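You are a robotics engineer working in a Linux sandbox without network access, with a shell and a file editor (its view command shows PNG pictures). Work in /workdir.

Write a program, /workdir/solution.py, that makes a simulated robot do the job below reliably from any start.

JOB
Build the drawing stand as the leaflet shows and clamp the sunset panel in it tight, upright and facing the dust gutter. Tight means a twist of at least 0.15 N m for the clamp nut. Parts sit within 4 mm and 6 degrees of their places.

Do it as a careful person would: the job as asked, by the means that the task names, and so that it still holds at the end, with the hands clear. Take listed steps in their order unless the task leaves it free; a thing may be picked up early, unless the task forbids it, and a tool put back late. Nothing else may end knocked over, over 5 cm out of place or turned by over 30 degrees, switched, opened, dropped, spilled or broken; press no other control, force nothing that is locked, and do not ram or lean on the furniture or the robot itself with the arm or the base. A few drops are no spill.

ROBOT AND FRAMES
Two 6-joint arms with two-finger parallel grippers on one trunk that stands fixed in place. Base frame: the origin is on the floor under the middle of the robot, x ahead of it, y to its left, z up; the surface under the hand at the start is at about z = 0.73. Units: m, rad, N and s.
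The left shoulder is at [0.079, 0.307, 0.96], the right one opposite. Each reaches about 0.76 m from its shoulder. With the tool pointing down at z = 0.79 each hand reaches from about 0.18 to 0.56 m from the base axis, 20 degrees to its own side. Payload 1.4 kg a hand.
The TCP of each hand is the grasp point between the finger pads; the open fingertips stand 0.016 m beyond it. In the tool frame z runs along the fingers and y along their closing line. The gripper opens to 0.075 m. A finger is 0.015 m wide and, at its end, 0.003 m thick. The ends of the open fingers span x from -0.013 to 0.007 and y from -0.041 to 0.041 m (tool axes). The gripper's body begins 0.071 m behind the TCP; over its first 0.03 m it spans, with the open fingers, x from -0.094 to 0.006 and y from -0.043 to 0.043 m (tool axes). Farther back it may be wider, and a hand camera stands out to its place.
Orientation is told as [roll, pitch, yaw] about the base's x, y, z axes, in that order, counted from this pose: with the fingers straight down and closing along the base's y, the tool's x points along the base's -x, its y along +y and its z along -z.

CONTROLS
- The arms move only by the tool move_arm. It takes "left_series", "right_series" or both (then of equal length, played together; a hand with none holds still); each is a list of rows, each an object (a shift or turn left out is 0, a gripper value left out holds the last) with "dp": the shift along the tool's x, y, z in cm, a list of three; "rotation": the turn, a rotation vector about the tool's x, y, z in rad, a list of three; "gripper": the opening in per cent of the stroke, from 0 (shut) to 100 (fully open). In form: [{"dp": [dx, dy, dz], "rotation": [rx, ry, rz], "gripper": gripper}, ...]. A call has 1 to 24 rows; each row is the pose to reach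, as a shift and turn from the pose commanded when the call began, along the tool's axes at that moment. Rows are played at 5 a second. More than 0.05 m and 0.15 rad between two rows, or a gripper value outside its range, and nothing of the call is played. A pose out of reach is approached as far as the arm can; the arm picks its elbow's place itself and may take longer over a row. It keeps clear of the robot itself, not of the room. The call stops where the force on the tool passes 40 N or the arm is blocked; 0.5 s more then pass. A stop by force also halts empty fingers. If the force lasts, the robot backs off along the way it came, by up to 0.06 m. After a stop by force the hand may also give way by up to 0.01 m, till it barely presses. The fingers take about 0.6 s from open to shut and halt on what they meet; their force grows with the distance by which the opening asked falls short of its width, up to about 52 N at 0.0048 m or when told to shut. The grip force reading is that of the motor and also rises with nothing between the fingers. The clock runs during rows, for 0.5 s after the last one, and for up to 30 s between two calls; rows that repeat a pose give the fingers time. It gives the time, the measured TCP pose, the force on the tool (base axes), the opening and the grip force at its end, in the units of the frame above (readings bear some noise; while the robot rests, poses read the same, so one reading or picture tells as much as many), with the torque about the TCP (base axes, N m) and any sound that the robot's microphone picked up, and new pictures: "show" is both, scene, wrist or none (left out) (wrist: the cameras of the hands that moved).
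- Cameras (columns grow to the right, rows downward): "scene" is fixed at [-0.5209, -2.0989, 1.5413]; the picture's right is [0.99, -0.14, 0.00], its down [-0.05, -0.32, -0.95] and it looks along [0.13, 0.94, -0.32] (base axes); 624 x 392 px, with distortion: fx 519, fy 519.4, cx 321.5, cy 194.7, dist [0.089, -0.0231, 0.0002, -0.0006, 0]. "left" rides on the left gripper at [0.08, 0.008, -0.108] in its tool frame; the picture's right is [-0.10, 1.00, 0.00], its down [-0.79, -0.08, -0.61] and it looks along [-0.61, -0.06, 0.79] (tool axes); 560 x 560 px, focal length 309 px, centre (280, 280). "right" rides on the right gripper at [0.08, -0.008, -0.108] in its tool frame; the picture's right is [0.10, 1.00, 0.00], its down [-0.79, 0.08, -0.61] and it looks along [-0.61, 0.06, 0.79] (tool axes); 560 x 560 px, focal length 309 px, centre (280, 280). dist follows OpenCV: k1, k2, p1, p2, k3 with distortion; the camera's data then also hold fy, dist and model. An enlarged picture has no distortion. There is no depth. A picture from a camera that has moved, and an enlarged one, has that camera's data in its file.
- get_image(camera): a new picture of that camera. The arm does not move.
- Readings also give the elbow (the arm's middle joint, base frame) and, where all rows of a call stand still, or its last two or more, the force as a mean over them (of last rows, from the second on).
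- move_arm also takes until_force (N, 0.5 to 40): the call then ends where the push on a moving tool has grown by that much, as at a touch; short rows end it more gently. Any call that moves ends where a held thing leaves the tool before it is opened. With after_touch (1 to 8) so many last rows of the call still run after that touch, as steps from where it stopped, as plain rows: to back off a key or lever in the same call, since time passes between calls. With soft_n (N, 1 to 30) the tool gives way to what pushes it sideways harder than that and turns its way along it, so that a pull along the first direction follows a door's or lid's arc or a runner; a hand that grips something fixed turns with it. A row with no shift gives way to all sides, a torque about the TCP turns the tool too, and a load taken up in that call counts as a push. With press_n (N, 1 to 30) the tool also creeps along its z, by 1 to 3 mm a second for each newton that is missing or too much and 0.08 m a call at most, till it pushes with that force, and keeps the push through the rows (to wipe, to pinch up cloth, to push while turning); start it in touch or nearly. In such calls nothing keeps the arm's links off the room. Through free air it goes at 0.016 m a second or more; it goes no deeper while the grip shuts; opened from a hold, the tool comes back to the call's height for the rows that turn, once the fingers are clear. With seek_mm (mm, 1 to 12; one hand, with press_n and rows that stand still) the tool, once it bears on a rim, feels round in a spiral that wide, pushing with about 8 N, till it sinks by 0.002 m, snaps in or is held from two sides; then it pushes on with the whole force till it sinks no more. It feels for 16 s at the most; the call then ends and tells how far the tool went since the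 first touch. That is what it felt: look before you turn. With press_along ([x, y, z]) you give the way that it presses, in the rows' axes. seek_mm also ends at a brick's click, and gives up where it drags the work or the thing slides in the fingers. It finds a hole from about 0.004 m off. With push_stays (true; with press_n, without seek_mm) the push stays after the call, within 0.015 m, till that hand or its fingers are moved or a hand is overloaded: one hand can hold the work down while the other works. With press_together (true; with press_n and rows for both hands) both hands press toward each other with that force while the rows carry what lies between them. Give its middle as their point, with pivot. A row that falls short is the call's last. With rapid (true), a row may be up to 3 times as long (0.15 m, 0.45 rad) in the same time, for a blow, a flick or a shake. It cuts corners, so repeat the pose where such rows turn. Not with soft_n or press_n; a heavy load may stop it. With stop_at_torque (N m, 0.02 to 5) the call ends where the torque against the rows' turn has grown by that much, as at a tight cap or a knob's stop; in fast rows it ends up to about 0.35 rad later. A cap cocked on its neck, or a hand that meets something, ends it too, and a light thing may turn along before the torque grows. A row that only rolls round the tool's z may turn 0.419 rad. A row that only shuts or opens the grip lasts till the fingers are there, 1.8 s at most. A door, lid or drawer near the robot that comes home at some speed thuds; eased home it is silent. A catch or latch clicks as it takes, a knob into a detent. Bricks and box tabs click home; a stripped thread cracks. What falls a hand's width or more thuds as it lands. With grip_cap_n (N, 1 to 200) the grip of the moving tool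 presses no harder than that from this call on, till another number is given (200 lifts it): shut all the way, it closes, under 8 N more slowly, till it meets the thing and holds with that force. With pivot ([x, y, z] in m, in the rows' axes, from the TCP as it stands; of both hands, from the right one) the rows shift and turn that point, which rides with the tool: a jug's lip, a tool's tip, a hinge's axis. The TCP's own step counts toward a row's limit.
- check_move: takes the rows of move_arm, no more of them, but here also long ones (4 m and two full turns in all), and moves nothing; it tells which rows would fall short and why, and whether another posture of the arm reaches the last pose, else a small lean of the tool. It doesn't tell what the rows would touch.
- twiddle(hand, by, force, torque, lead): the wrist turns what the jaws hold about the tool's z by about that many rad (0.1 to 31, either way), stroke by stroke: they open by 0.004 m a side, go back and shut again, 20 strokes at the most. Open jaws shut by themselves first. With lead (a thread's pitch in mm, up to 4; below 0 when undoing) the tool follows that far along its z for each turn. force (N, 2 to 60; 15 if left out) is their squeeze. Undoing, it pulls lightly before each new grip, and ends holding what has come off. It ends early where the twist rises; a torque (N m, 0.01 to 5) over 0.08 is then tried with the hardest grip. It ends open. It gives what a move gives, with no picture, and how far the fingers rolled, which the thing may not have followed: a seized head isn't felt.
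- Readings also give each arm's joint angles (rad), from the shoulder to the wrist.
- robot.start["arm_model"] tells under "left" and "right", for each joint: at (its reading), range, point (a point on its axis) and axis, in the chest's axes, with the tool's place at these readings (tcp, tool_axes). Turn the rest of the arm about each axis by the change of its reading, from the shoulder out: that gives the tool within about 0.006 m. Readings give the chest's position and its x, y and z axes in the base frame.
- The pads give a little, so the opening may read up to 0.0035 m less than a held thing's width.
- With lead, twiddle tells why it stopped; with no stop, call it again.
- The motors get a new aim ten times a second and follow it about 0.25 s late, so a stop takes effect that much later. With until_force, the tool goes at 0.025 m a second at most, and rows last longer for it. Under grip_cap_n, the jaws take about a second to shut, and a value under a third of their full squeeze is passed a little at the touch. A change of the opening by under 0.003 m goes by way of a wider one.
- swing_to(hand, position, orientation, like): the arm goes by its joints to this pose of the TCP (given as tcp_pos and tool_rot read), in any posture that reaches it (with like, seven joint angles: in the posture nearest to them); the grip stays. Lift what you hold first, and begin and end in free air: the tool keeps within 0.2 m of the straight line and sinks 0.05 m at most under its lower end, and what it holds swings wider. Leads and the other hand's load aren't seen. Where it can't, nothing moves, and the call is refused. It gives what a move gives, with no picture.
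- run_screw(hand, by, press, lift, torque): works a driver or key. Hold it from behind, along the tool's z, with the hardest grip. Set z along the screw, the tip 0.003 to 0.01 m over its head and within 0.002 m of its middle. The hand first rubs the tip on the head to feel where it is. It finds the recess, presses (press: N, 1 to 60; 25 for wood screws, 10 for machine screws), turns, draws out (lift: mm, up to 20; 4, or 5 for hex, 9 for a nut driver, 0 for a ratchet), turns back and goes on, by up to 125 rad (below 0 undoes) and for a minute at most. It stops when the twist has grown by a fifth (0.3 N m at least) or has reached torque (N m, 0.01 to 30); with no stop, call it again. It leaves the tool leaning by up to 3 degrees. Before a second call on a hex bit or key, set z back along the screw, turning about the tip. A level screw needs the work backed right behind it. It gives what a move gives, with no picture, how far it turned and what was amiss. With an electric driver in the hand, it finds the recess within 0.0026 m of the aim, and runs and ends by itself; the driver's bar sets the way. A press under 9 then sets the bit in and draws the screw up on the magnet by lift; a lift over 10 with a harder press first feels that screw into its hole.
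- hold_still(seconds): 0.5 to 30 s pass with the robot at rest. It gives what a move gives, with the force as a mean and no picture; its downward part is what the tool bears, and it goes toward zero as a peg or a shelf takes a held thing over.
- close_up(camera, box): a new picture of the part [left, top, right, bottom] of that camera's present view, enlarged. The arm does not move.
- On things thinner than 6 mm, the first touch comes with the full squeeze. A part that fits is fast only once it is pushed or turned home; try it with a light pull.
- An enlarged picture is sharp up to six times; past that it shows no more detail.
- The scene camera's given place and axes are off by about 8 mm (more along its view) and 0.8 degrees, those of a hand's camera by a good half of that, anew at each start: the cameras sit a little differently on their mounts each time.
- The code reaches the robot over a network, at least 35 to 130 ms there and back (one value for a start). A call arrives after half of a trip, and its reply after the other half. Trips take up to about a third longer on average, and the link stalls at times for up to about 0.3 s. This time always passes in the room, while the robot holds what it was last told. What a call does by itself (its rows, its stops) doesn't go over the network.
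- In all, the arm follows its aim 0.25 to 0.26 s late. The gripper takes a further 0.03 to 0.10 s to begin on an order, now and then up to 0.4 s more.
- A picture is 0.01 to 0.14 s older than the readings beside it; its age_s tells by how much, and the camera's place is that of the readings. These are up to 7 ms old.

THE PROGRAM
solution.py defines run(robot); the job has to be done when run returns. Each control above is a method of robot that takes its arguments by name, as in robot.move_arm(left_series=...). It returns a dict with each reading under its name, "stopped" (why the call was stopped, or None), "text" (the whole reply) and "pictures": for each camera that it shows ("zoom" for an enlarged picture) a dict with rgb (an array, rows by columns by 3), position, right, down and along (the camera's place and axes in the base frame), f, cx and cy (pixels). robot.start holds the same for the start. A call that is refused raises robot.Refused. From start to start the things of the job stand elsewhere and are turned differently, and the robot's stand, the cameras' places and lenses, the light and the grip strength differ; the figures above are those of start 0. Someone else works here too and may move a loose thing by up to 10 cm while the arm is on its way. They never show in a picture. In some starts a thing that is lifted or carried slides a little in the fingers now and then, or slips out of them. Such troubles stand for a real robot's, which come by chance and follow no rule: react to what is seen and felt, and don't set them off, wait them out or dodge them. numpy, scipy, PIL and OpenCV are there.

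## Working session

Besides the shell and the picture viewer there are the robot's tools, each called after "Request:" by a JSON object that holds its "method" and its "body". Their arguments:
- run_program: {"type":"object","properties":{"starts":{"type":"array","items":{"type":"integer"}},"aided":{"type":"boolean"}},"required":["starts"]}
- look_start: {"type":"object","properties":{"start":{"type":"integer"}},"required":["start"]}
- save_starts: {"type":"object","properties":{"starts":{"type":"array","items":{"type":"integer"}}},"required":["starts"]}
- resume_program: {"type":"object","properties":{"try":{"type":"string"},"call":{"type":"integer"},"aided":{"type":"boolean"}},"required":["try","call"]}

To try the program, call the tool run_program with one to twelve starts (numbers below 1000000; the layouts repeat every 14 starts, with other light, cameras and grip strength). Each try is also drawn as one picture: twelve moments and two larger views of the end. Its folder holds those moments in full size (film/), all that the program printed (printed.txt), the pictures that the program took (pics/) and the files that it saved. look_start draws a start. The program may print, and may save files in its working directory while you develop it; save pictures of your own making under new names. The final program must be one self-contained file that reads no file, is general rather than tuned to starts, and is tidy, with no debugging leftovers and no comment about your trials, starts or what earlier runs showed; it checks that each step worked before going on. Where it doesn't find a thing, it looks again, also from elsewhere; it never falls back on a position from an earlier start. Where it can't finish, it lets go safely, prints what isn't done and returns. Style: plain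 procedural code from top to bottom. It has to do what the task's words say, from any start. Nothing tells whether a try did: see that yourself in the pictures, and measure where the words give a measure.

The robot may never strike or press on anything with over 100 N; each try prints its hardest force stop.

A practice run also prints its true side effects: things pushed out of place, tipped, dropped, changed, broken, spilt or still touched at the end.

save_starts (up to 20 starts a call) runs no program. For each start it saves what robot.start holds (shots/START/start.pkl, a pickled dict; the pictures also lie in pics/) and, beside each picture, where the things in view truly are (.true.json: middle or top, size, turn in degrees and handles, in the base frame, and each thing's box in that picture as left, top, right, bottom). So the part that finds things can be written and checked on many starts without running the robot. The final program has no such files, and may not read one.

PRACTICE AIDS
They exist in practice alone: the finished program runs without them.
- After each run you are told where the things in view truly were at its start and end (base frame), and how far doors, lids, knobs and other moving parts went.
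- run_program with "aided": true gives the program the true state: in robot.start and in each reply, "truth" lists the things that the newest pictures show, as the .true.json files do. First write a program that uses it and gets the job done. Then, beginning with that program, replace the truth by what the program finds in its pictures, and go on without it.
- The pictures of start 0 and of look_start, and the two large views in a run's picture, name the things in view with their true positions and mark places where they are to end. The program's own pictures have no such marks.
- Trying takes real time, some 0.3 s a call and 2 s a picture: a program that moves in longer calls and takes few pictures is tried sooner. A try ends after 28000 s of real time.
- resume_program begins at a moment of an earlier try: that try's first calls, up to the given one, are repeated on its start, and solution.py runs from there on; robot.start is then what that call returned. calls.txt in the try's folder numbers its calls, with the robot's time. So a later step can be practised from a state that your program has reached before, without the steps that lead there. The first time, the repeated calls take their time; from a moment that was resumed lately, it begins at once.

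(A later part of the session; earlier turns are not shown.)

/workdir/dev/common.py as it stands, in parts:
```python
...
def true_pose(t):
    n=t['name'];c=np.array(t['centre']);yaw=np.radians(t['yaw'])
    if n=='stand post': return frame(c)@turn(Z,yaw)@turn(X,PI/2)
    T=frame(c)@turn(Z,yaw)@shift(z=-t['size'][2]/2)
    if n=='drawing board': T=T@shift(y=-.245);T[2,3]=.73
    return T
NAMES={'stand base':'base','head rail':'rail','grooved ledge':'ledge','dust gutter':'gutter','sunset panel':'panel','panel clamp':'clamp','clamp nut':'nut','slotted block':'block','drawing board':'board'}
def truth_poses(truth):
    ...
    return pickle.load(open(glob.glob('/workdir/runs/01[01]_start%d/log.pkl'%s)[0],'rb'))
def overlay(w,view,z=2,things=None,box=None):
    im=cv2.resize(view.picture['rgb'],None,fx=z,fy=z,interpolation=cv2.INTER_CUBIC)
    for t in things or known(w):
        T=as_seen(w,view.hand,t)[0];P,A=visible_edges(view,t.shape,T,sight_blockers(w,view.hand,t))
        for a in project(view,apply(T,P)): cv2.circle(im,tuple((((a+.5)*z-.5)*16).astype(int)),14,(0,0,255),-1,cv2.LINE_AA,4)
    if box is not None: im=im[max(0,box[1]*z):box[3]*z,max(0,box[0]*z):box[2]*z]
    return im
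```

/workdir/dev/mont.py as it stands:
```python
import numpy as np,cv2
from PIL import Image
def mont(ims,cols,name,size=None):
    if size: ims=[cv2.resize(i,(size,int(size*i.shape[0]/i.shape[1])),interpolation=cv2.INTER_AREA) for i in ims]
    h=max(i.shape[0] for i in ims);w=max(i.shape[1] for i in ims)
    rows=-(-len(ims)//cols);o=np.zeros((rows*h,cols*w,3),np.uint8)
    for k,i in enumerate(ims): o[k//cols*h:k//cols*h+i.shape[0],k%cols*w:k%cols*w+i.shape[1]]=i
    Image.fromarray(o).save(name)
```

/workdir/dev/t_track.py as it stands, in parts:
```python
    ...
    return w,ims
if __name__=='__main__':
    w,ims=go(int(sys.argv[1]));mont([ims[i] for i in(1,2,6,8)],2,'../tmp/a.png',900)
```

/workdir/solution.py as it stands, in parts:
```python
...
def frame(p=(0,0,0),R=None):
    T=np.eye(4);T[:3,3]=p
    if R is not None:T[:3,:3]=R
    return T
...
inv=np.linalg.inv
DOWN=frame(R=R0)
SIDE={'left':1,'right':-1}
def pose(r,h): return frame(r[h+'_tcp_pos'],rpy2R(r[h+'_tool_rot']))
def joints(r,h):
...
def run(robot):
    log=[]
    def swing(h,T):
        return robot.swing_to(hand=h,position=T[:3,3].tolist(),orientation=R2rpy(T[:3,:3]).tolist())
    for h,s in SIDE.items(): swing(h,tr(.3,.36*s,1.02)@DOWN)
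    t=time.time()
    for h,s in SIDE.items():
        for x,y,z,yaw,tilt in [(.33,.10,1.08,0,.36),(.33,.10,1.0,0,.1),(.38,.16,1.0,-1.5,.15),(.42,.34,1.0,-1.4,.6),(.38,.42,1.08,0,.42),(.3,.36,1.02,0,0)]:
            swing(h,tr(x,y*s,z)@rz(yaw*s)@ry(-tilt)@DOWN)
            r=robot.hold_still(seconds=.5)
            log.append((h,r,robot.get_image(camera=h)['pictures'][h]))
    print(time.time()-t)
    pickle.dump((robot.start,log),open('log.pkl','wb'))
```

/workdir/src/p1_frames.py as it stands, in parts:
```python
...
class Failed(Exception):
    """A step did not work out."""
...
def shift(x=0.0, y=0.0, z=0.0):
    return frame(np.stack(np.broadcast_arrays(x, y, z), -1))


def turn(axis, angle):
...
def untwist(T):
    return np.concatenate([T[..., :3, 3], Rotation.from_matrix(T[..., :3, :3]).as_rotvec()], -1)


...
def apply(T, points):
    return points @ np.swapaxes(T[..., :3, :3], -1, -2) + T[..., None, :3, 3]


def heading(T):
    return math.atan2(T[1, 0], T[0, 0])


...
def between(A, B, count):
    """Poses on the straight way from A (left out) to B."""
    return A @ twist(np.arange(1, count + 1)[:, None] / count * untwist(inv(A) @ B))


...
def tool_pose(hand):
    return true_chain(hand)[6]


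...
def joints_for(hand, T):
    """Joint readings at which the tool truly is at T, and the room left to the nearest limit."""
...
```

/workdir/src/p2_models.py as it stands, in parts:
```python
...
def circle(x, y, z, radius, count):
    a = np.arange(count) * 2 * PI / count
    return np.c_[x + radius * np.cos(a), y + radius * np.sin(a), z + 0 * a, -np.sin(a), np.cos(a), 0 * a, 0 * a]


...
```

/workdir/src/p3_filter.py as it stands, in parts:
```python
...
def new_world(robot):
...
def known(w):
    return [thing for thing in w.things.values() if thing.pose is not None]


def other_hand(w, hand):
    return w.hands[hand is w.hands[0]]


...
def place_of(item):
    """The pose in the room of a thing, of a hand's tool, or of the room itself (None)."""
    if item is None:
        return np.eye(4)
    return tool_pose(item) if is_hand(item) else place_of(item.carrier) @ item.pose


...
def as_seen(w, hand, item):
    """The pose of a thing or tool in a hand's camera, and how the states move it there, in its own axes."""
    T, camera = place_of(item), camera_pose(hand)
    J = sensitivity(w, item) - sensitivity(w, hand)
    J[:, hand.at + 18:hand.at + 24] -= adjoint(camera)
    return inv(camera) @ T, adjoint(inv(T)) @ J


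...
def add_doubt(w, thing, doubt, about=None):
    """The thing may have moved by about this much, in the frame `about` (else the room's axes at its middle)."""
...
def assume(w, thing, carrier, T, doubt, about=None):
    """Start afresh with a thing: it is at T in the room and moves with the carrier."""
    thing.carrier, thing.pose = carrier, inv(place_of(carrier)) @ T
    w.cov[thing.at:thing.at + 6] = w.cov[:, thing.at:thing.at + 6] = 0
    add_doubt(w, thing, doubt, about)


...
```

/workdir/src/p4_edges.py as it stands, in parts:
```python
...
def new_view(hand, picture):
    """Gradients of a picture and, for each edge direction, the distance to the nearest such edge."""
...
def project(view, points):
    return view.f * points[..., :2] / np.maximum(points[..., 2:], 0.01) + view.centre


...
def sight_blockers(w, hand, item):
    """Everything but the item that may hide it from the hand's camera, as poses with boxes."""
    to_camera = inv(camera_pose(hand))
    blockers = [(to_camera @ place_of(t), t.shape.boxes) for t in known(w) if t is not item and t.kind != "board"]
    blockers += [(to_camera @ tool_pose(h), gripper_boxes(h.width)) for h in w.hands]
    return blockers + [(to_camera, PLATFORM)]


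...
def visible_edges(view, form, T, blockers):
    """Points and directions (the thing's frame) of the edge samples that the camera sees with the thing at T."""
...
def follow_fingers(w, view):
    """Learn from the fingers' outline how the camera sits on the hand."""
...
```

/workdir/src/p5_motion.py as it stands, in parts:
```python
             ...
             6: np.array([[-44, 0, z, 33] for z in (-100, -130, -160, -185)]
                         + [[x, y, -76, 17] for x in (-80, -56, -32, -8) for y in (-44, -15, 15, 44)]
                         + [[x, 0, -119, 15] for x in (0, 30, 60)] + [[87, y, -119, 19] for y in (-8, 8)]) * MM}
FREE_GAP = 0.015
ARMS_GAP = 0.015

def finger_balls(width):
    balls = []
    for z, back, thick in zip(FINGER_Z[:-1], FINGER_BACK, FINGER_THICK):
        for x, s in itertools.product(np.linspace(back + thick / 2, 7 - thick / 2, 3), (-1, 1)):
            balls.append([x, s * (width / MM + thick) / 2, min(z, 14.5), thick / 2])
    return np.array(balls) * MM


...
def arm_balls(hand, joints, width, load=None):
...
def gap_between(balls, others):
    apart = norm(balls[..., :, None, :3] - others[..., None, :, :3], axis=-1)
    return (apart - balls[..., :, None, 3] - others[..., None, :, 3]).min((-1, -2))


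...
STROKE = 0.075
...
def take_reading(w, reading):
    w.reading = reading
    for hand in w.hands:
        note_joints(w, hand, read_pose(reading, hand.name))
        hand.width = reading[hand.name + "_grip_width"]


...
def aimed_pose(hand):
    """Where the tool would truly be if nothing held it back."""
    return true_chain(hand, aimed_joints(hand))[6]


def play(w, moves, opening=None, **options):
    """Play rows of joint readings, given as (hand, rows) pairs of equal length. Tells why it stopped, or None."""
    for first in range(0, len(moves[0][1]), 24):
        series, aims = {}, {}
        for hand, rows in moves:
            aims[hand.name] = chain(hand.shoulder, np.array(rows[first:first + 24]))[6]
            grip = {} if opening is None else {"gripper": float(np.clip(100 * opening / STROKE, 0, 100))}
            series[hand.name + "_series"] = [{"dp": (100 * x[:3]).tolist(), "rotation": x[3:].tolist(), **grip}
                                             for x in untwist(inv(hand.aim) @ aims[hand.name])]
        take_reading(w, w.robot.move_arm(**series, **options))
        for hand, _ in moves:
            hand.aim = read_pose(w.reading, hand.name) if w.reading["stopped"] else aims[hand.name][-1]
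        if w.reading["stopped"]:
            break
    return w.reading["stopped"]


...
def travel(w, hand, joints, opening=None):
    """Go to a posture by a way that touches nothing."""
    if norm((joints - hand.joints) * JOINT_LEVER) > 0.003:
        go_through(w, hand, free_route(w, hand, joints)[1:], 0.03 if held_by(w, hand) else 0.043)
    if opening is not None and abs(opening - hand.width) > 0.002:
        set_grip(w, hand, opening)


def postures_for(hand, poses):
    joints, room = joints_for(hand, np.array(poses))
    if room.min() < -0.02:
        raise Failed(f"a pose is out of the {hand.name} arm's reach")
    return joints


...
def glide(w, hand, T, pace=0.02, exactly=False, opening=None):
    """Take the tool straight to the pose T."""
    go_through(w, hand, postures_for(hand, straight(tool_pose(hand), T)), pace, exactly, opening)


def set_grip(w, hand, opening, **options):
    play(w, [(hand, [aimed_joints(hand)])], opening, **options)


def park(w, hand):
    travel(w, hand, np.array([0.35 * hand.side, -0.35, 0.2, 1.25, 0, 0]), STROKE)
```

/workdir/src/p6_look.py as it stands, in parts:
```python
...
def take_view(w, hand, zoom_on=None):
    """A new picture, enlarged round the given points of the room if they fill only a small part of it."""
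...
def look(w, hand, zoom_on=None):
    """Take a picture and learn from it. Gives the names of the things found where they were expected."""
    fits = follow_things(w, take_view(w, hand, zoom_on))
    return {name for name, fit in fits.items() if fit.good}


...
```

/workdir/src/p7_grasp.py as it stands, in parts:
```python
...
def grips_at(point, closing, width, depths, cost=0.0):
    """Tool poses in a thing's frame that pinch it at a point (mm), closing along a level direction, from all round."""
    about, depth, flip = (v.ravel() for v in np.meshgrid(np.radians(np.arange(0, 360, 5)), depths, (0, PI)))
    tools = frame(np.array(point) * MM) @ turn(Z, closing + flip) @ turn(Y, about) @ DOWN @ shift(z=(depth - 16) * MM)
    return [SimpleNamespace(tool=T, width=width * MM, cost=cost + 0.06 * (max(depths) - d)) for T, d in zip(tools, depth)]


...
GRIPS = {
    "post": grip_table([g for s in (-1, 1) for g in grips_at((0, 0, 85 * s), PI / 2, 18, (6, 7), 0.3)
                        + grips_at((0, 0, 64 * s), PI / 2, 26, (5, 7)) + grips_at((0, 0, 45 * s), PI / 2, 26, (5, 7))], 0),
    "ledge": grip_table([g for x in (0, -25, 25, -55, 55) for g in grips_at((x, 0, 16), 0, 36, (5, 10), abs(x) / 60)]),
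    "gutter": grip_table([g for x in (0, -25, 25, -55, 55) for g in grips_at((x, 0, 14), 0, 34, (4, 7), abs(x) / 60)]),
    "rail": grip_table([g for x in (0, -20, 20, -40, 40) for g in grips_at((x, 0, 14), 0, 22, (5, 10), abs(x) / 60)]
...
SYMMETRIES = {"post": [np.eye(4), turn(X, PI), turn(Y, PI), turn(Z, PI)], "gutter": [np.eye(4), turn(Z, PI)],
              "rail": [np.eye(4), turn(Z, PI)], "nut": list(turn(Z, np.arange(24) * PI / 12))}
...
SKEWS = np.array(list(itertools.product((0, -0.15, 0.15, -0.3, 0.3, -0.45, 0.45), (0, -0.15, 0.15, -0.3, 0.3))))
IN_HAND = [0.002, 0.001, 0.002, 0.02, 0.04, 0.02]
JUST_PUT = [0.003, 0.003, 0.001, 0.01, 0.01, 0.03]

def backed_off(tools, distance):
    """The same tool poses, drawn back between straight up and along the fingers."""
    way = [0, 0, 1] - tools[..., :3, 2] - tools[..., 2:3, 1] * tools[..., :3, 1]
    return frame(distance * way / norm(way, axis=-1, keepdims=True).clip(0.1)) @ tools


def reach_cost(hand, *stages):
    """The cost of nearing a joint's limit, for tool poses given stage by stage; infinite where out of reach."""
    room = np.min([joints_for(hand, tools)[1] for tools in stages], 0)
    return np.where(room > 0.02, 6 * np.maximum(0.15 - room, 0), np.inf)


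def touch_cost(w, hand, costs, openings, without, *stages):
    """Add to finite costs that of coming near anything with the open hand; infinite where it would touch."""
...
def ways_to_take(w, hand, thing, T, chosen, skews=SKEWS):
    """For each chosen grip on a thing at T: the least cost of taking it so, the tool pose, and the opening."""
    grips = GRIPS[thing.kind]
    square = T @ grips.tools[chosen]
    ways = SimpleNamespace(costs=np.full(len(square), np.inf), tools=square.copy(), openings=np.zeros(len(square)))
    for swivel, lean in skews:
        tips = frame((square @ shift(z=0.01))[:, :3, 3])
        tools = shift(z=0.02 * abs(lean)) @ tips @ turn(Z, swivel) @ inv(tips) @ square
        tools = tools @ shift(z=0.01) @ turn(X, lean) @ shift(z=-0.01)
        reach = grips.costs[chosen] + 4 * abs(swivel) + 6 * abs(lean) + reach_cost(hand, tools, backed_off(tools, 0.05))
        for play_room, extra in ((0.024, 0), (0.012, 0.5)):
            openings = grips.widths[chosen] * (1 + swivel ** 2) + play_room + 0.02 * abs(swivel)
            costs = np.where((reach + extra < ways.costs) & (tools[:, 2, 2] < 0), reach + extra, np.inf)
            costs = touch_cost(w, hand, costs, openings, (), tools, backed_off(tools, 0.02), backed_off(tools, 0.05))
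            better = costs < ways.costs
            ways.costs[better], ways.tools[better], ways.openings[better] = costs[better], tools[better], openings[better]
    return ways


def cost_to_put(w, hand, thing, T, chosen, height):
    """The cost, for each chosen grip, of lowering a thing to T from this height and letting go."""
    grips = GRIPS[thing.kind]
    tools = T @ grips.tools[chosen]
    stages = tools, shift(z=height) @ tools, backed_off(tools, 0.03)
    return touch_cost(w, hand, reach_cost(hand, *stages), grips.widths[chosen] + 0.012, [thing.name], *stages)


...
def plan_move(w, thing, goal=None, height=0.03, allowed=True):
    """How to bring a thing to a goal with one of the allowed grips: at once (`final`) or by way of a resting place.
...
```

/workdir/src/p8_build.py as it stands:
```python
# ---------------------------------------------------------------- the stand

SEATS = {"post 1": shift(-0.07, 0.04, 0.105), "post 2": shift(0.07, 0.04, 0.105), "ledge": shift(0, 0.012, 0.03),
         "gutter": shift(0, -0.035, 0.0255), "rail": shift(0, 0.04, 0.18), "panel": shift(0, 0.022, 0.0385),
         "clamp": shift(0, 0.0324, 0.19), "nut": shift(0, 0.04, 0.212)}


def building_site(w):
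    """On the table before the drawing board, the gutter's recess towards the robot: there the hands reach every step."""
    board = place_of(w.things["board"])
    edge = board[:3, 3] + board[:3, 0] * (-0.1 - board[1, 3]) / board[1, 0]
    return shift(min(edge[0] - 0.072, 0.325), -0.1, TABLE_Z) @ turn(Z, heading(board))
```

```bash
cd /workdir/src && python - <<'E'
s=open('p7_grasp.py').read()
s=s.replace('for x in (0, -25, 25, -55, 55) for g in grips_at((x, 0, 16), 0, 36, (5, 10), abs(x) / 60)]','for x in (0, -15, 15, -30, 30, -44, 44) for g in grips_at((x, 0, 16), 0, 36, (5, 10), abs(x) / 100)]')
s=s.replace('''    return touch_cost(w, hand, reach_cost(hand, *stages), grips.widths[chosen] + 0.012, [thing.name], *stages)''','''    openings = grips.widths[chosen] + LET_GO.get(thing.kind, 0.012)
    return touch_cost(w, hand, reach_cost(hand, *stages), openings, [thing.name], *stages)''')
s=s.replace('IN_HAND = ','LET_GO = {"gutter": 0.007}\nIN_HAND = ')
s=s.replace('''    for swivel, lean in skews:
''','''    for swivel, lean in skews:
        if 4 * abs(swivel) + 6 * abs(lean) > ways.costs.min(initial=np.inf) + 0.7:
            continue
''')
s+='''def take(w, thing, move):
    """Close a hand on a thing as planned, looking on the way, and lift it."""
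    hand, grips = move.hand, GRIPS[thing.kind]
    aim = inv(place_of(thing)) @ move.tool
    park(w, other_hand(w, hand))
    travel(w, hand, postures_for(hand, backed_off(move.tool, 0.05)), STROKE)
    for distance in (0.02, 0):
        add_doubt(w, thing, NUDGED)
        if thing.name not in look(w, hand):
            raise Failed(f"the {thing.name} is not where it was")
        glide(w, hand, backed_off(place_of(thing) @ aim, distance), 0.008, distance == 0, move.opening)
    set_grip(w, hand, 0)
    if abs(hand.width - grips.widths[move.grip] + 0.001) > 0.004:
        glide(w, hand, backed_off(tool_pose(hand), 0.04), 0.005, opening=move.opening)
        raise Failed(f"the fingers missed the {thing.name}")
    assume(w, thing, hand, tool_pose(hand) @ inv(grips.tools[move.grip]), IN_HAND, tool_pose(hand))
    glide(w, hand, backed_off(tool_pose(hand), 0.05), 0.01)
    if thing.name not in look(w, hand):
        raise Failed(f"the {thing.name} is not in the hand")


def let_go(w, thing, carrier, doubt, back=0.04):
    hand = thing.carrier
    assume(w, thing, carrier, place_of(thing), doubt)
    set_grip(w, hand, hand.width + LET_GO.get(thing.kind, 0.012) + 0.001)
    glide(w, hand, backed_off(tool_pose(hand), back), 0.01)


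def put_down(w, thing, goal):
    hand = thing.carrier
    travel(w, hand, postures_for(hand, shift(z=0.035) @ goal @ inv(thing.pose)))
    look(w, hand)
    glide(w, hand, shift(z=0.001) @ goal @ inv(thing.pose), 0.006)
    let_go(w, thing, None, JUST_PUT)
    look(w, hand)


'''
s=s.replace('JUST_PUT = ','NUDGED = [0.002, 0.002, 0.0002, 0.002, 0.002, 0.015]\nJUST_PUT = ')
open('p7_grasp.py','w').write(s)
s=open('p5_motion.py').read()
s=s.replace("for x in (-80, -56, -32, -8) for y in (-44, -15, 15, 44)]","for x in (-79, -56, -32, -9) for y in (-44, -15, 15, 44)]")
s=s.replace('''def finger_balls(width):
    balls = []
    for z, back, thick in zip(FINGER_Z[:-1], FINGER_BACK, FINGER_THICK):
        for x, s in itertools.product(np.linspace(back + thick / 2, 7 - thick / 2, 3), (-1, 1)):
            balls.append([x, s * (width / MM + thick) / 2, min(z, 14.5), thick / 2])
    return np.array(balls) * MM
''','''def finger_balls(width):
    finger = FINGER_BALLS + [0, width / 2, 0, 0]
    return np.r_[finger, finger * [1, -1, 1, 1]]
''').replace('FREE_GAP = 0.015','''FINGER_BALLS = np.array([[x, thick / 2, min(z, 14.5), thick / 2] for z, back, thick in zip(FINGER_Z, FINGER_BACK, FINGER_THICK)
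                         for x in np.linspace(back + thick / 2, 7 - thick / 2, 3)]) * MM
FREE_GAP = 0.015''')
open('p5_motion.py','w').write(s)
s=open('p8_build.py').read()
s+='''def peg_grip(base_pose, peg, yaw, tilt):
    """Tool poses that pinch one of the base's pegs (-1 or 1) with the fingertips."""
    spot = base_pose @ shift(0.08 * peg, 0.005, 0.0375)
    return spot @ turn(Z, yaw) @ turn(Y, -tilt) @ DOWN @ shift(-0.001 - 0.003 * tilt, 0, -0.0105)


def carry_way(A, B):
    """The base's poses as it is lifted at A, carried over the other parts and lowered at B."""
    over = [shift(*T[:2, 3], 0.795) @ turn(Z, heading(T)) for T in (A, B)]
    return np.array([A, over[0], *between(*over, 5), B])


def plan_carry(w, goal):
    """For each hand its peg, its tilt and its yaws along the way, to carry the base to a goal; None if there are none."""
    way = carry_way(place_of(w.things["base"]), goal)
    yaw, roll, tilt = (v.ravel() for v in np.meshgrid(np.arange(18) * PI / 9, (-1.2, -0.6, 0, 0.6, 1.2), (0, 0.3, 0.6)))
    yaws = yaw + np.array([0, 0, 0.2, 0.4, 0.6, 0.8, 1, 1])[:, None] * roll
    plans = []
    for left_peg in (-1, 1):
        if (way[:, 1, 0] * left_peg).min() < -0.45:
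            continue
        options = []
        for hand in w.hands:
            tools = peg_grip(way[:, None], left_peg * hand.side, yaws, tilt)
            costs = reach_cost(hand, *tools) + 0.3 * abs(roll) + 1.5 * tilt
            costs = touch_cost(w, hand, costs, np.full(len(costs), 0.02), ["base"], *tools[[0, 1, 3, 5, 7]])
            best = np.argsort(costs)[:25]
            balls = arm_balls(hand, joints_for(hand, tools[:, best])[0], 0)[..., :-len(finger_balls(0)), :]
            options.append((best, costs[best], balls))
        (lefts, left_costs, left_balls), (rights, right_costs, right_balls) = options
        gap = np.min([gap_between(a[:, None], b) for a, b in zip(left_balls, right_balls)], 0)
        total = left_costs[:, None] + right_costs + np.where(gap > ARMS_GAP, 60 * np.maximum(0.04 - gap, 0), np.inf)
        i, j = np.unravel_index(total.argmin(), total.shape)
        if np.isfinite(total[i, j]):
            plans.append((total[i, j], [(left_peg * hand.side, yaws[:, k], tilt[k]) for hand, k in zip(w.hands, (lefts[i], rights[j]))]))
    return min(plans, key=lambda plan: plan[0])[1] if plans else None


def move_both(w, poses, pace, opening=None):
    """Take both tools together, in straight pieces, through their lists of poses."""
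    poses = [[aimed_pose(hand), *way] for hand, way in zip(w.hands, poses)]
    rows = [[], []]
    for k in range(1, len(poses[0])):
        steps = np.array([untwist(inv(way[k - 1]) @ way[k]) for way in poses])
        count = int(max(norm(steps[:, :3], axis=1).max(), norm(steps[:, 3:], axis=1).max() / 5) / pace) + 1
        for own, hand, way in zip(rows, w.hands, poses):
            own += list(postures_for(hand, between(way[k - 1], way[k], count)))
    return play(w, list(zip(w.hands, rows)), opening)


def carry_base(w, goal, plan):
    base = w.things["base"]

    def grips(way):
        return [peg_grip(way, peg, yaws, tilt) for peg, yaws, tilt in plan]

    for hand in w.hands:
        park(w, hand)
    for hand, tools in zip(w.hands, grips(place_of(base))):
        travel(w, hand, postures_for(hand, shift(z=0.03) @ tools[0]), 0.03)
    add_doubt(w, base, NUDGED)
    if not all(["base" in look(w, hand) for hand in w.hands]):
        raise Failed("the base is not where it was")
    ways = grips(carry_way(place_of(base), shift(z=0.001) @ goal))
    move_both(w, [way[:1] for way in ways], 0.006)
    move_both(w, [way[:1] for way in ways], 0.006, 0)
    move_both(w, [way[1:2] for way in ways], 0.008)
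    move_both(w, [way[2:-1] for way in ways], 0.015)
    move_both(w, [way[-1:] for way in ways], 0.006)
    move_both(w, [way[-1:] for way in ways], 0.006, 0.03)
    assume(w, base, None, goal, [0.004, 0.004, 0.003, 0.04, 0.04, 0.04])
    move_both(w, [shift(z=0.05) @ way[-1:] for way in ways], 0.015)
    for hand in w.hands:
        look(w, hand)


def seat_pose(w, thing):
    """Where the thing belongs, turned (if it is symmetric) the way nearest to how it is now."""
    poses = place_of(w.things["base"]) @ SEATS[thing.name] @ SYMMETRIES.get(thing.kind, [np.eye(4)])
    return poses[norm(untwist(inv(place_of(thing)) @ poses)[:, 3:], axis=1).argmin()]


SURVEY = np.array([[-0.7, -0.15, -0.05, 1.42, 0, -0.5], [-0.3, 0.35, -0.15, 1.25, -0.15, 1.3], [-0.35, 0.28, 0.08, 0.7, -0.7, 0.7],
                   [-0.55, 0.4, -0.7, 1.42, 0.15, -0.4], [0.2, 0.35, -0.65, 1.42, 0, 0.1], [0.3, -0.2, 0.15, 1.42, 0, 0]])


def mirrored(hand, joints):
    return joints * [hand.side, 1, 1, 1, hand.side, hand.side]


'''
open('p8_build.py','w').write(s)
E
cd ../dev && cat > harness.py <<'E'

# ======== DEV HARNESS
import pickle,time,os,traceback,sys
from PIL import Image
cv2.setNumThreads(1)
np.set_printoptions(precision=1,suppress=True,linewidth=200)
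DEV=SimpleNamespace(n=0,log=None,truth={},t0=time.time(),w=None)
def say(*a):
    if DEV.log is None: DEV.log=open('dev.txt','w')
    print('%d'%DEV.n,*a,file=DEV.log,flush=True)
class Proxy:
    def __init__(s,robot): s.r=robot;s.start=robot.start;s.Refused=robot.Refused
    def __getattr__(s,name):
        def call(**k):
            DEV.n+=1
            r=getattr(s.r,name)(**k)
            for t in r.get('truth') or []: DEV.truth[t['name']]=t
            if name in('move_arm','twiddle','hold_still'):
                hs=[h for h in('left','right') if h+'_series' in k or k.get('hand')==h]
                extra=[l for l in r['text'].split('\n') if not l.startswith(('left_','right_','chest','time_s'))]
                say(' mv',*['%s%d p%s F%s M%s w%.1f g%.0f'%(h[0],len(k.get(h+'_series',[])),np.array(r[h+'_tcp_pos'])*1e3,np.array(r[h+'_force']),r[h+'_moment'],r[h+'_grip_width']*1e3,r[h+'_gripper_force']) for h in hs],{a:b for a,b in k.items() if 'series' not in a} or '',r['stopped'] or '',' | '.join(extra)[:300])
            return r
        return call
def overlay(w,view,z=2):
    im=cv2.resize(view.picture['rgb'],None,fx=z,fy=z,interpolation=cv2.INTER_CUBIC)
    for t in known(w):
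        T=as_seen(w,view.hand,t)[0];P,A=visible_edges(view,t.shape,T,sight_blockers(w,view.hand,t))
        for a in project(view,apply(T,P)): cv2.circle(im,tuple((((a+.5)*z-.5)*16).astype(int)),16,(0,0,255) if t.carrier is None else (0,255,0),-1,cv2.LINE_AA,4)
    return im
def dump(w):
    return pickle.dumps({k:v for k,v in vars(w).items() if k not in('robot','reading')})
_follow=follow_things
def follow_things(w,view,*a,**k):
    before=dump(w)
    fits=_follow(w,view,*a,**k)
    say('LOOK',view.hand.name[0],'f%.0f'%view.f,*['%s%s %.2f/%.0f/%d'%('' if f.good else '!',n.replace(' ',''),f.share,f.surprise,f.count) for n,f in fits.items()])
    os.makedirs('ov',exist_ok=True)
    pickle.dump((before,dump(w),view.hand.name,{k:v for k,v in view.picture.items() if k!='rgb'}),open('ov/%03d.pkl'%DEV.n,'wb'))
    return fits
def checkpoint(w,tag):
    pickle.dump((dump(w),w.robot.start,DEV.n),open('ck_%s.pkl'%tag.replace(' ',''),'wb'));say('CHECKPOINT',tag,'real %.0fs'%(time.time()-DEV.t0))
def restore(robot,path):
    d,start,DEV.n=pickle.load(open(path,'rb'));w=SimpleNamespace(**pickle.loads(d));w.reading=robot.start;w.robot=Proxy(robot);w.robot.start=start
    for t in w.things.values(): t.shape=SHAPES[t.name]
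    return w
def true_pose(t):
    n=t['name'];c=np.array(t['centre']);yaw=np.radians(t['yaw'])
    if n=='stand post': return frame(c)@turn(Z,yaw)@turn(X,PI/2)
    T=frame(c)@turn(Z,yaw)@shift(z=-t['size'][2]/2)
    if n=='drawing board': T=T@shift(y=-.245);T[2,3]=.73
    return T
NAMES={'stand base':'base','head rail':'rail','grooved ledge':'ledge','dust gutter':'gutter','sunset panel':'panel','panel clamp':'clamp','clamp nut':'nut','slotted block':'block','drawing board':'board'}
def truth_poses(truth):
    out={};k=1
    for t in truth:
        if t['name']=='stand post': out['post %d'%k]=true_pose(t);k+=1
        elif t['name'] in NAMES: out[NAMES[t['name']]]=true_pose(t)
    P=out['panel'].copy()
    P[2,3]=.739;out.setdefault('block',P@shift(y=-.002));P=P.copy();P[2,3]=.73;out.setdefault('board',P@shift(-.2,.023-.245))
    return out
def aided_start(robot):
    w=new_world(Proxy(robot))
    for n,T in truth_poses(robot.start['truth']).items():
        assume(w,w.things[n],None,T,[.003,.003,.0003,.001,.001,.02] if n in('board','block') else [.003,.003,.003,.07,.07,.02])
    for hand in w.hands: park(w,hand)
    for hand in w.hands:
        for a in SURVEY:
            travel(w,hand,mirrored(hand,a));v=take_view(w,hand);follow_fingers(w,v);follow_things(w,v)
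    return w
def off(w,t): return untwist(inv(seat_pose(w,t))@place_of(t))*1e3
def run(robot):
    try: experiment(robot)
    except Exception: say(traceback.format_exc());print(traceback.format_exc()[-600:])
E
cat > /workdir/mk.sh <<'E'
#!/bin/bash
# mk.sh            -> final solution;  mk.sh exp.py -> with the dev harness and that experiment
cd /workdir
if [ -z "$1" ]; then cat src/p[0-9]*.py > solution.py; else cat src/p[0-9]*.py dev/harness.py "$1" > solution.py; fi
python -c "import ast;ast.parse(open('/workdir/solution.py').read())"
E
chmod +x /workdir/mk.sh
cat > ov.py <<'E'
# ov.py RUN n1 n2 ... [-c cols] [-s size] [-raw]: overlays of pictures
from common import *
from PIL import Image
exec(open('/workdir/dev/harness.py').read().split('def overlay')[1].split('def dump')[0].join(['def overlay','']))
def load(run,n,after=True):
    d=glob.glob('/workdir/runs/%s*'%run)[0]
    b,a,h,p=pickle.load(open(d+'/ov/%03d.pkl'%n,'rb'));w=SimpleNamespace(**pickle.loads(a if after else b))
    for t in w.things.values(): t.shape=SHAPES[t.name]
    fs=[f for f in glob.glob(d+'/pics/*.json') if np.allclose(json.load(open(f)).get('position',0),p['position'],atol=2e-4) and abs(json.load(open(f))['f']-p['f'])<.2] if not glob.glob(d+'/pics/%03d_*.png'%n) else glob.glob(d+'/pics/%03d_*.png'%n)
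    p['rgb']=np.array(Image.open(fs[0].replace('.json','.png')).convert('RGB'))
    return w,new_view(w.hands[h=='right'],p)
if __name__=='__main__':
    a=sys.argv[2:];o={'-c':2,'-s':800}
    raw='-raw' in a
    if raw:a.remove('-raw')
    for k in o:
        if k in a: i=a.index(k);o[k]=int(a[i+1]);del a[i:i+2]
    ims=[]
    for n in a:
        w,v=load(sys.argv[1],int(n));im=cv2.resize(v.picture['rgb'],None,fx=2,fy=2,interpolation=cv2.INTER_CUBIC) if raw else overlay(w,v)
        cv2.putText(im,n,(10,40),0,1.3,(255,0,0),3);ims.append(im)
    mont(ims,o['-c'],'/workdir/tmp/a.png',o['-s'])
E
cat > e1.py <<'E'
def experiment(robot):
    w=aided_start(robot);checkpoint(w,'survey')
    site=building_site(w);plan=plan_carry(w,site);say(plan)
    carry_base(w,site,plan);say('base off',untwist(inv(site)@place_of(w.things['base']))*1e3);checkpoint(w,'base')
    t=w.things['post 1'];m=plan_move(w,t,place_of(w.things['base'])@SEATS[t.name]);say(m)
    take(w,t,m);say('in hand',untwist(t.pose@GRIPS['post'].tools[m.grip])*1e3);w.move=m;checkpoint(w,'took')
E
cat > t_carry.py <<'E'
from common import *
for s in map(int,sys.argv[1:]):
    w=pickle.load(open('/workdir/tmp/w%d.pkl'%s,'rb'));t0=time.time()
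    p=plan_carry(w,building_site(w))
    print(s,round(np.degrees(heading(place_of(w.things['base'])))),p and [(a,np.degrees(b[[0,-1]]),c) for a,b,c in p],'%.1f'%(time.time()-t0))
E
python t_carry.py 0 1 2 3 4 5 6 7 8 9 10 11 12 13; ../mk.sh dev/e1.py
```

```text
0 -160 [(-1, array([ 80.  , 114.38]), np.float64(0.3)), (1, array([100.  ,  65.62]), np.float64(0.0))] 0.6
1 -19 [(-1, array([ 80.  , 114.38]), np.float64(0.0)), (1, array([160., 160.]), np.float64(0.3))] 0.5
2 81 None 0.0
3 3 [(-1, array([60.  , 94.38]), np.float64(0.0)), (1, array([ 80.  , 148.75]), np.float64(0.6))] 0.5
4 -39 [(-1, array([100., 100.]), np.float64(0.0)), (1, array([60., 60.]), np.float64(0.0))] 0.6
5 178 [(-1, array([80.  , 45.62]), np.float64(0.6)), (1, array([120.  ,  85.62]), np.float64(0.0))] 0.5
6 6 [(-1, array([280.  , 314.38]), np.float64(0.3)), (1, array([60., 60.]), np.float64(0.0))] 0.5
7 47 None 0.0
8 6 None 0.5
9 -176 None 0.5
10 174 [(-1, array([120., 120.]), np.float64(0.3)), (1, array([120.  ,  51.25]), np.float64(0.0))] 0.5
11 179 [(-1, array([80.  , 11.25]), np.float64(0.6)), (1, array([120.  ,  51.25]), np.float64(0.0))] 0.5
12 16 None 0.5
13 3 None 0.5
```

Request:
{"method": "run_program", "body": {"starts": [0,9], "aided": true}}

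```text
start 0: the program ran to its end; ended at 92 s after 55 calls; force stops 0; side effects: te post0 is still touched; picture: runs/012_start0/film.png
truly, at the start (base frame, m): stand base middle [0.411, 0.019, 0.759], turned -160.0 degrees; stand post middle [0.467, -0.275, 0.748], turned -180.0 degrees; stand post middle [0.523, -0.275, 0.748], turned -180.0 degrees; head rail middle [0.579, -0.275, 0.762], turned -90.0 degrees; grooved ledge middle [0.409, 0.205, 0.749], turned -175.0 degrees; dust gutter middle [0.545, 0.235, 0.749], turned -90.0 degrees; sunset panel middle [0.659, -0.225, 0.829], turned -90.0 degrees; panel clamp middle [0.672, 0.112, 0.75], turned 14.0 degrees; clamp nut middle [0.592, -0.465, 0.737], turned 171.0 degrees; press nut middle [0.485, 0.4, 0.737], turned -90.0 degrees; press nut middle [0.485, 0.47, 0.737], turned -90.0 degrees; rammer middle [0.552, 0.435, 0.756], turned -90.0 degrees; rammer middle [0.552, 0.383, 0.756], turned -90.0 degrees; rammer middle [0.552, 0.487, 0.756], turned -90.0 degrees; rammer holder middle [0.575, 0.435, 0.74], turned -90.0 degrees; rammer middle [0.598, 0.409, 0.756], turned -90.0 degrees
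truly, at the end (base frame, m): stand base middle [0.328, -0.101, 0.752], turned -88.0 degrees; stand post middle [0.468, -0.264, 0.788], turned 179.0 degrees; stand post middle [0.523, -0.275, 0.748], turned -180.0 degrees; head rail middle [0.579, -0.275, 0.762], turned -90.0 degrees; grooved ledge middle [0.409, 0.205, 0.749], turned -175.0 degrees; dust gutter middle [0.545, 0.235, 0.749], turned -90.0 degrees; sunset panel middle [0.659, -0.225, 0.829], turned -90.0 degrees; panel clamp middle [0.672, 0.112, 0.75], turned 14.0 degrees; clamp nut middle [0.592, -0.465, 0.737], turned 171.0 degrees; slotted block middle [0.657, -0.225, 0.753], turned -90.0 degrees; drawing board middle [0.682, -0.025, 0.734], turned -90.0 degrees; press nut middle [0.485, 0.4, 0.737], turned -90.0 degrees; press nut middle [0.485, 0.47, 0.737], turned -90.0 degrees; long divider middle [0.435, -0.363, 0.429], turned -90.0 degrees; rammer middle [0.552, 0.383, 0.756], turned -90.0 degrees; rammer middle [0.552, 0.435, 0.756], turned -90.0 degrees

start 9: the program ran to its end; ended at 41 s after 28 calls; force stops 0; side effects: none; picture: runs/012_start9/film.png
truly, at the start (base frame, m): stand base middle [0.418, 0.059, 0.76], turned -176.0 degrees; stand post middle [0.462, -0.186, 0.748], turned 180.0 degrees; stand post middle [0.518, -0.187, 0.748], turned 180.0 degrees; head rail middle [0.629, -0.323, 0.761], turned 36.0 degrees; grooved ledge middle [0.417, 0.252, 0.749], turned 53.0 degrees; dust gutter middle [0.556, 0.278, 0.749], turned 107.0 degrees; sunset panel middle [0.654, -0.137, 0.829], turned -90.0 degrees; panel clamp middle [0.463, 0.398, 0.75], turned 138.0 degrees; clamp nut middle [0.499, -0.304, 0.746], turned 127.0 degrees; drawing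 board middle [0.677, 0.063, 0.734], turned -90.0 degrees
truly, at the end (base frame, m): stand base middle [0.418, 0.059, 0.76], turned -176.0 degrees; stand post middle [0.462, -0.186, 0.748], turned 180.0 degrees; stand post middle [0.518, -0.187, 0.748], turned 180.0 degrees; head rail middle [0.629, -0.323, 0.761], turned 36.0 degrees; grooved ledge middle [0.417, 0.252, 0.749], turned 53.0 degrees; dust gutter middle [0.556, 0.278, 0.749], turned 107.0 degrees; sunset panel middle [0.654, -0.137, 0.829], turned -90.0 degrees; panel clamp middle [0.463, 0.398, 0.75], turned 138.0 degrees; clamp nut middle [0.499, -0.304, 0.746], turned 127.0 degrees; press nut middle [0.485, 0.5, 0.737], turned -90.0 degrees; rammer middle [0.552, 0.483, 0.756], turned -90.0 degrees; press nut middle [0.485, 0.57, 0.737], turned -90.0 degrees; rammer middle [0.552, 0.535, 0.756], turned -90.0 degrees
~~~~~~~^^^^^^^
  File "solution.py", line 1290, in experiment
    carry_base(w,site,plan);say('base off',untwist(inv(site)@place_of(w.things['base']))*1e3);checkpoint(w,'base')
    ~~~~~~~~~~^^^^^^^^^^^^^
  File "solution.py", line 1182, in carry_base
    for hand, tools in zip(w.hands, grips(place_of(base))):
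                                    ~~~~~^^^^^^^^^^^^^^^^
  File "solution.py", line 1178, in grips
    return [peg_grip(way, peg, yaws, tilt) for peg, yaws, tilt in plan]
                                                                  ^^^^
TypeError: 'NoneType' object is not iterable
```

```bash
cd /workdir && wc -l solution.py src/*; sed -n '29,$p' runs/012_start0/dev.txt | cut -c1-260; ls runs/012_start0/pics | tail -8
```

```text
  1292 solution.py
   154 src/p1_frames.py
   141 src/p2_models.py
   121 src/p3_filter.py
   182 src/p4_edges.py
   220 src/p5_motion.py
    79 src/p6_look.py
   212 src/p7_grasp.py
   104 src/p8_build.py
  2505 total
27  mv l3 p[ 277.3  380.8 1069.4] F[1.9 0.3 1.2] M[-0.01, 0.01, 0.0] w75.0 g0   left joints allow a turn about the tool's z of: [2.269, -2.269]
28  mv r3 p[ 276.7 -379.3 1069.2] F[-0.5  0.7 -1.2] M[0.02, 0.0, 0.01] w75.0 g0   right joints allow a turn about the tool's z of: [2.269, -2.269]
29  mv l15 p[485.2  42.8 821.6] F[-2.7  1.1  0.6] M[0.04, 0.02, 0.02] w75.0 g0   left joints allow a turn about the tool's z of: [1.222, -2.967]
30  mv l1 p[485.9  42.  821.7] F[0.2 0.1 0.8] M[0.01, 0.02, -0.01] w29.9 g0   left joints allow a turn about the tool's z of: [1.222, -2.967]
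31  mv r13 p[336.5 -13.  809.3] F[-3.  -2.6 -0.1] M[0.01, 0.02, 0.01] w75.0 g0   right joints allow a turn about the tool's z of: [0.175, -0.698]
32  mv r1 p[336.4 -12.2 808.5] F[ 0.8 -0.2 -0.5] M[0.0, -0.01, -0.01] w29.9 g0   right joints allow a turn about the tool's z of: [0.175, -0.698]
33 LOOK l f309 panel 0.87/0/31 rail 0.94/1/78 post2 0.86/1/133 base 0.86/2/197
34 LOOK r f309 base 0.81/6/209
35  mv l6 p[486.3  44.7 791.5] F[0.  0.5 0.5] M[0.03, 0.03, 0.02] w29.9 g0 r6 p[335.7 -12.9 782.2] F[ 0.1 -0.3  0.4] M[-0.07, -0.02, 0.03] w29.9 g0   left joints allow a turn about the tool's z of: [1.222, -1.92] | right joints allow a turn about the tool's z 
36  mv l1 p[486.2  44.1 790.6] F[-2.3  2.4  0.3] M[-0.01, 0.03, -0.04] w5.4 g52 r1 p[335.2 -12.9 782.2] F[-0.6 -1.7  1.6] M[0.0, 0.02, 0.04] w5.4 g52   left joints allow a turn about the tool's z of: [1.222, -1.92] | right joints allow a turn about the tool's 
37  mv l8 p[487.6  45.4 839.7] F[ 3.6 -2.4 -5. ] M[0.0, 0.01, 0.02] w5.4 g52 r8 p[337.3 -16.2 837.1] F[-1.8 -0.8 -6.9] M[-0.05, 0.01, 0.11] w5.4 g52   left joints allow a turn about the tool's z of: [1.222, -1.92] | right joints allow a turn about the tool's z
38  mv l24 p[336.2 -13.2 840.7] F[-0.3  1.8 -5.5] M[-0.44, 0.06, -0.18] w5.4 g52 r24 p[ 331.4 -177.1  838.2] F[-3.5 -3.  -7.1] M[0.34, 0.01, 0.22] w5.4 g52   left joints allow a turn about the tool's z of: [3.316, -0.698] | right joints allow a turn about the 
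39  mv l1 p[329.9 -17.3 841.9] F[-1.2  3.1 -6. ] M[-0.38, 0.04, -0.21] w5.4 g52 r1 p[ 332.3 -181.5  838.7] F[ 1.3  0.7 -5.4] M[0.33, -0.06, 0.16] w5.4 g52   left joints allow a turn about the tool's z of: [3.491, -0.698] | right joints allow a turn about the t
40  mv l11 p[331.8 -18.9 781.2] F[ 1.6 -0.4  0.7] M[0.04, 0.17, 0.01] w5.4 g52 r11 p[ 335.7 -181.3  778.6] F[1.6 0.1 4. ] M[-0.06, 0.06, 0.09] w5.4 g52   left joints allow a turn about the tool's z of: [1.222, -0.698] | right joints allow a turn about the tool
41  mv l1 p[331.9 -18.9 781.3] F[-0.4  0.4  0.5] M[-0.02, 0.0, -0.02] w30.4 g0 r1 p[ 331.3 -181.5  777.8] F[0.  0.8 1.1] M[-0.01, 0.0, 0.0] w30.4 g0   left joints allow a turn about the tool's z of: [1.222, -0.698] | right joints allow a turn about the tool's 
42  mv l4 p[332.2 -16.9 828. ] F[ 0.3 -0.2 -1.6] M[0.02, -0.01, -0.02] w30.4 g0 r4 p[ 329.7 -181.7  825.4] F[-0.1  0.8 -0.8] M[-0.02, -0.02, -0.01] w30.4 g0   left joints allow a turn about the tool's z of: [1.396, -0.698] | right joints allow a turn about the
43 LOOK l f309 board 0.99/1/97 rail 0.94/4/62 post2 0.73/4/48 ledge 0.94/8/158 block 0.80/0/41 gutter 0.74/2/43 clamp 0.80/3/110 base 0.88/1/143
44 LOOK r f309 base 0.82/3/175 board 1.00/1/58 post1 1.00/0/29
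44 base off [ 0.7  1.9  0.9 -4.8 -2.2 34.4]
44 CHECKPOINT base real 107s
44 namespace(hand=namespace(name='right', side=-1, at=24, shoulder=array([[ 1. ,  0. ,  0. ,  0.1],
       [ 0. ,  1. ,  0. , -0.3],
       [ 0. ,  0. ,  1. ,  1. ],
       [ 0. ,  0. ,  0. ,  1. ]]), root=array([[ 1. ,  0. , -0. ,  0.1],
       [-0. ,  1. ,  0. , -0.3],
       [ 0. , -0. ,  1. ,  1. ],
       [ 0. ,  0. ,  0. ,  1. ]]), zero=array([-0.,  0., -0., -0., -0.,  0.]), play=array([0., 0., 0., 0., 0., 0.]), given_mount=array([[ 0.1, -0.8, -0.6,  0.1],
       [ 1. ,  0.1,  0.1, -0. ],
       [ 0. , -0.6,  0.8, -0.1],
       [ 0. ,  0. ,  0. ,  1. ]]), mount=array([[ 0.1, -0.8, -0.6,  0.1],
       [ 1. ,  0.1,  0.1, -0. ],
       [-0. , -0.6,  0.8, -0.1],
       [ 0. ,  0. ,  0. ,  1. ]]), aim=array([[-0.9,  0.4, -0. ,  0.3],
       [ 0.4,  0.9,  0. , -0.2],
       [ 0. , -0. , -1. ,  0.8],
       [ 0. ,  0. ,  0. ,  1. ]]), joints=array([0.3, 0.4, 0.4, 0.8, 0. , 0.7]), width=0.0304), grip=np.int64(1275), tool=array([[-0. , -1. ,  0. ,  0.5],
       [-0.8, -0. , -0.6, -0.2],
       [ 0.6, -0. , -0.8,  0.8],
       [ 0. ,  0. ,  0. ,  1. ]]), opening=np.float64(0.05), cost=np.float64(0.30521313256094007), goal=array([[-0. , -1. ,  0. ,  0.4],
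       [ 1. , -0. ,  0. , -0. ],
       [-0. ,  0. ,  1. ,  0.8],
       [ 0. ,  0. ,  0. ,  1. ]]), final=True)
45  mv l14 p[ 280.2  380.4 1070.5] F[ 0.5 -0.2  1.4] M[0.02, 0.02, 0.04] w30.4 g0   left joints allow a turn about the tool's z of: [2.269, -2.269]
46  mv l1 p[ 279.2  379.6 1069.8] F[0.9 0.2 1.7] M[0.0, 0.0, 0.0] w75.0 g0   left joints allow a turn about the tool's z of: [2.269, -2.269]
47  mv r17 p[ 468.5 -190.2  804.5] F[2.3 1.2 0.2] M[0.01, 0.02, -0.03] w30.4 g0   right joints allow a turn about the tool's z of: [3.142, -1.047]
48  mv r1 p[ 467.6 -189.7  804.6] F[ 1.2 -0.3  1.5] M[0.03, 0.03, -0.03] w75.0 g0   right joints allow a turn about the tool's z of: [3.142, -1.047]
49 LOOK r f309 base 0.86/2/69 board 0.96/1/27 rail 0.98/6/122 post2 0.93/1/85 block 1.00/7/37 post1 0.97/1/76
50  mv r4 p[ 465.8 -196.4  776.6] F[1.1 1.  0.1] M[0.04, -0.01, -0.04] w50.0 g0   right joints allow a turn about the tool's z of: [3.142, -1.047]
51 LOOK r f309 base 0.91/19/66 rail 0.99/18/113 post2 0.85/3/84 post1 0.93/2/70
52  mv r11 p[ 467.8 -207.5  758. ] F[1.8 1.2 0.7] M[0.01, 0.03, -0.04] w50.0 g0   right joints allow a turn about the tool's z of: [3.142, -1.047]
53  mv r1 p[ 468.2 -207.4  758.1] F[1.  0.3 1.3] M[0.1, -0.01, -0.02] w25.3 g52   right joints allow a turn about the tool's z of: [3.142, -1.047]
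54  mv r6 p[ 468.1 -193.4  800.2] F[-0.3 -0.8 -2.3] M[0.05, -0.03, 0.05] w25.3 g52   right joints allow a turn about the tool's z of: [3.142, -1.047]
55 LOOK r f309 base 0.88/7/84 rail 0.97/8/122 post2 0.92/0/104 block 1.00/3/33 post1 0.92/3/64
55 in hand [ -1.2   0.2   1.3  16.  -21.3  18.3]
55 CHECKPOINT took real 141s
055_right.json
055_right.png
062_right.json
062_right.png
064_right.json
064_right.png
069_right.json
069_right.png
```

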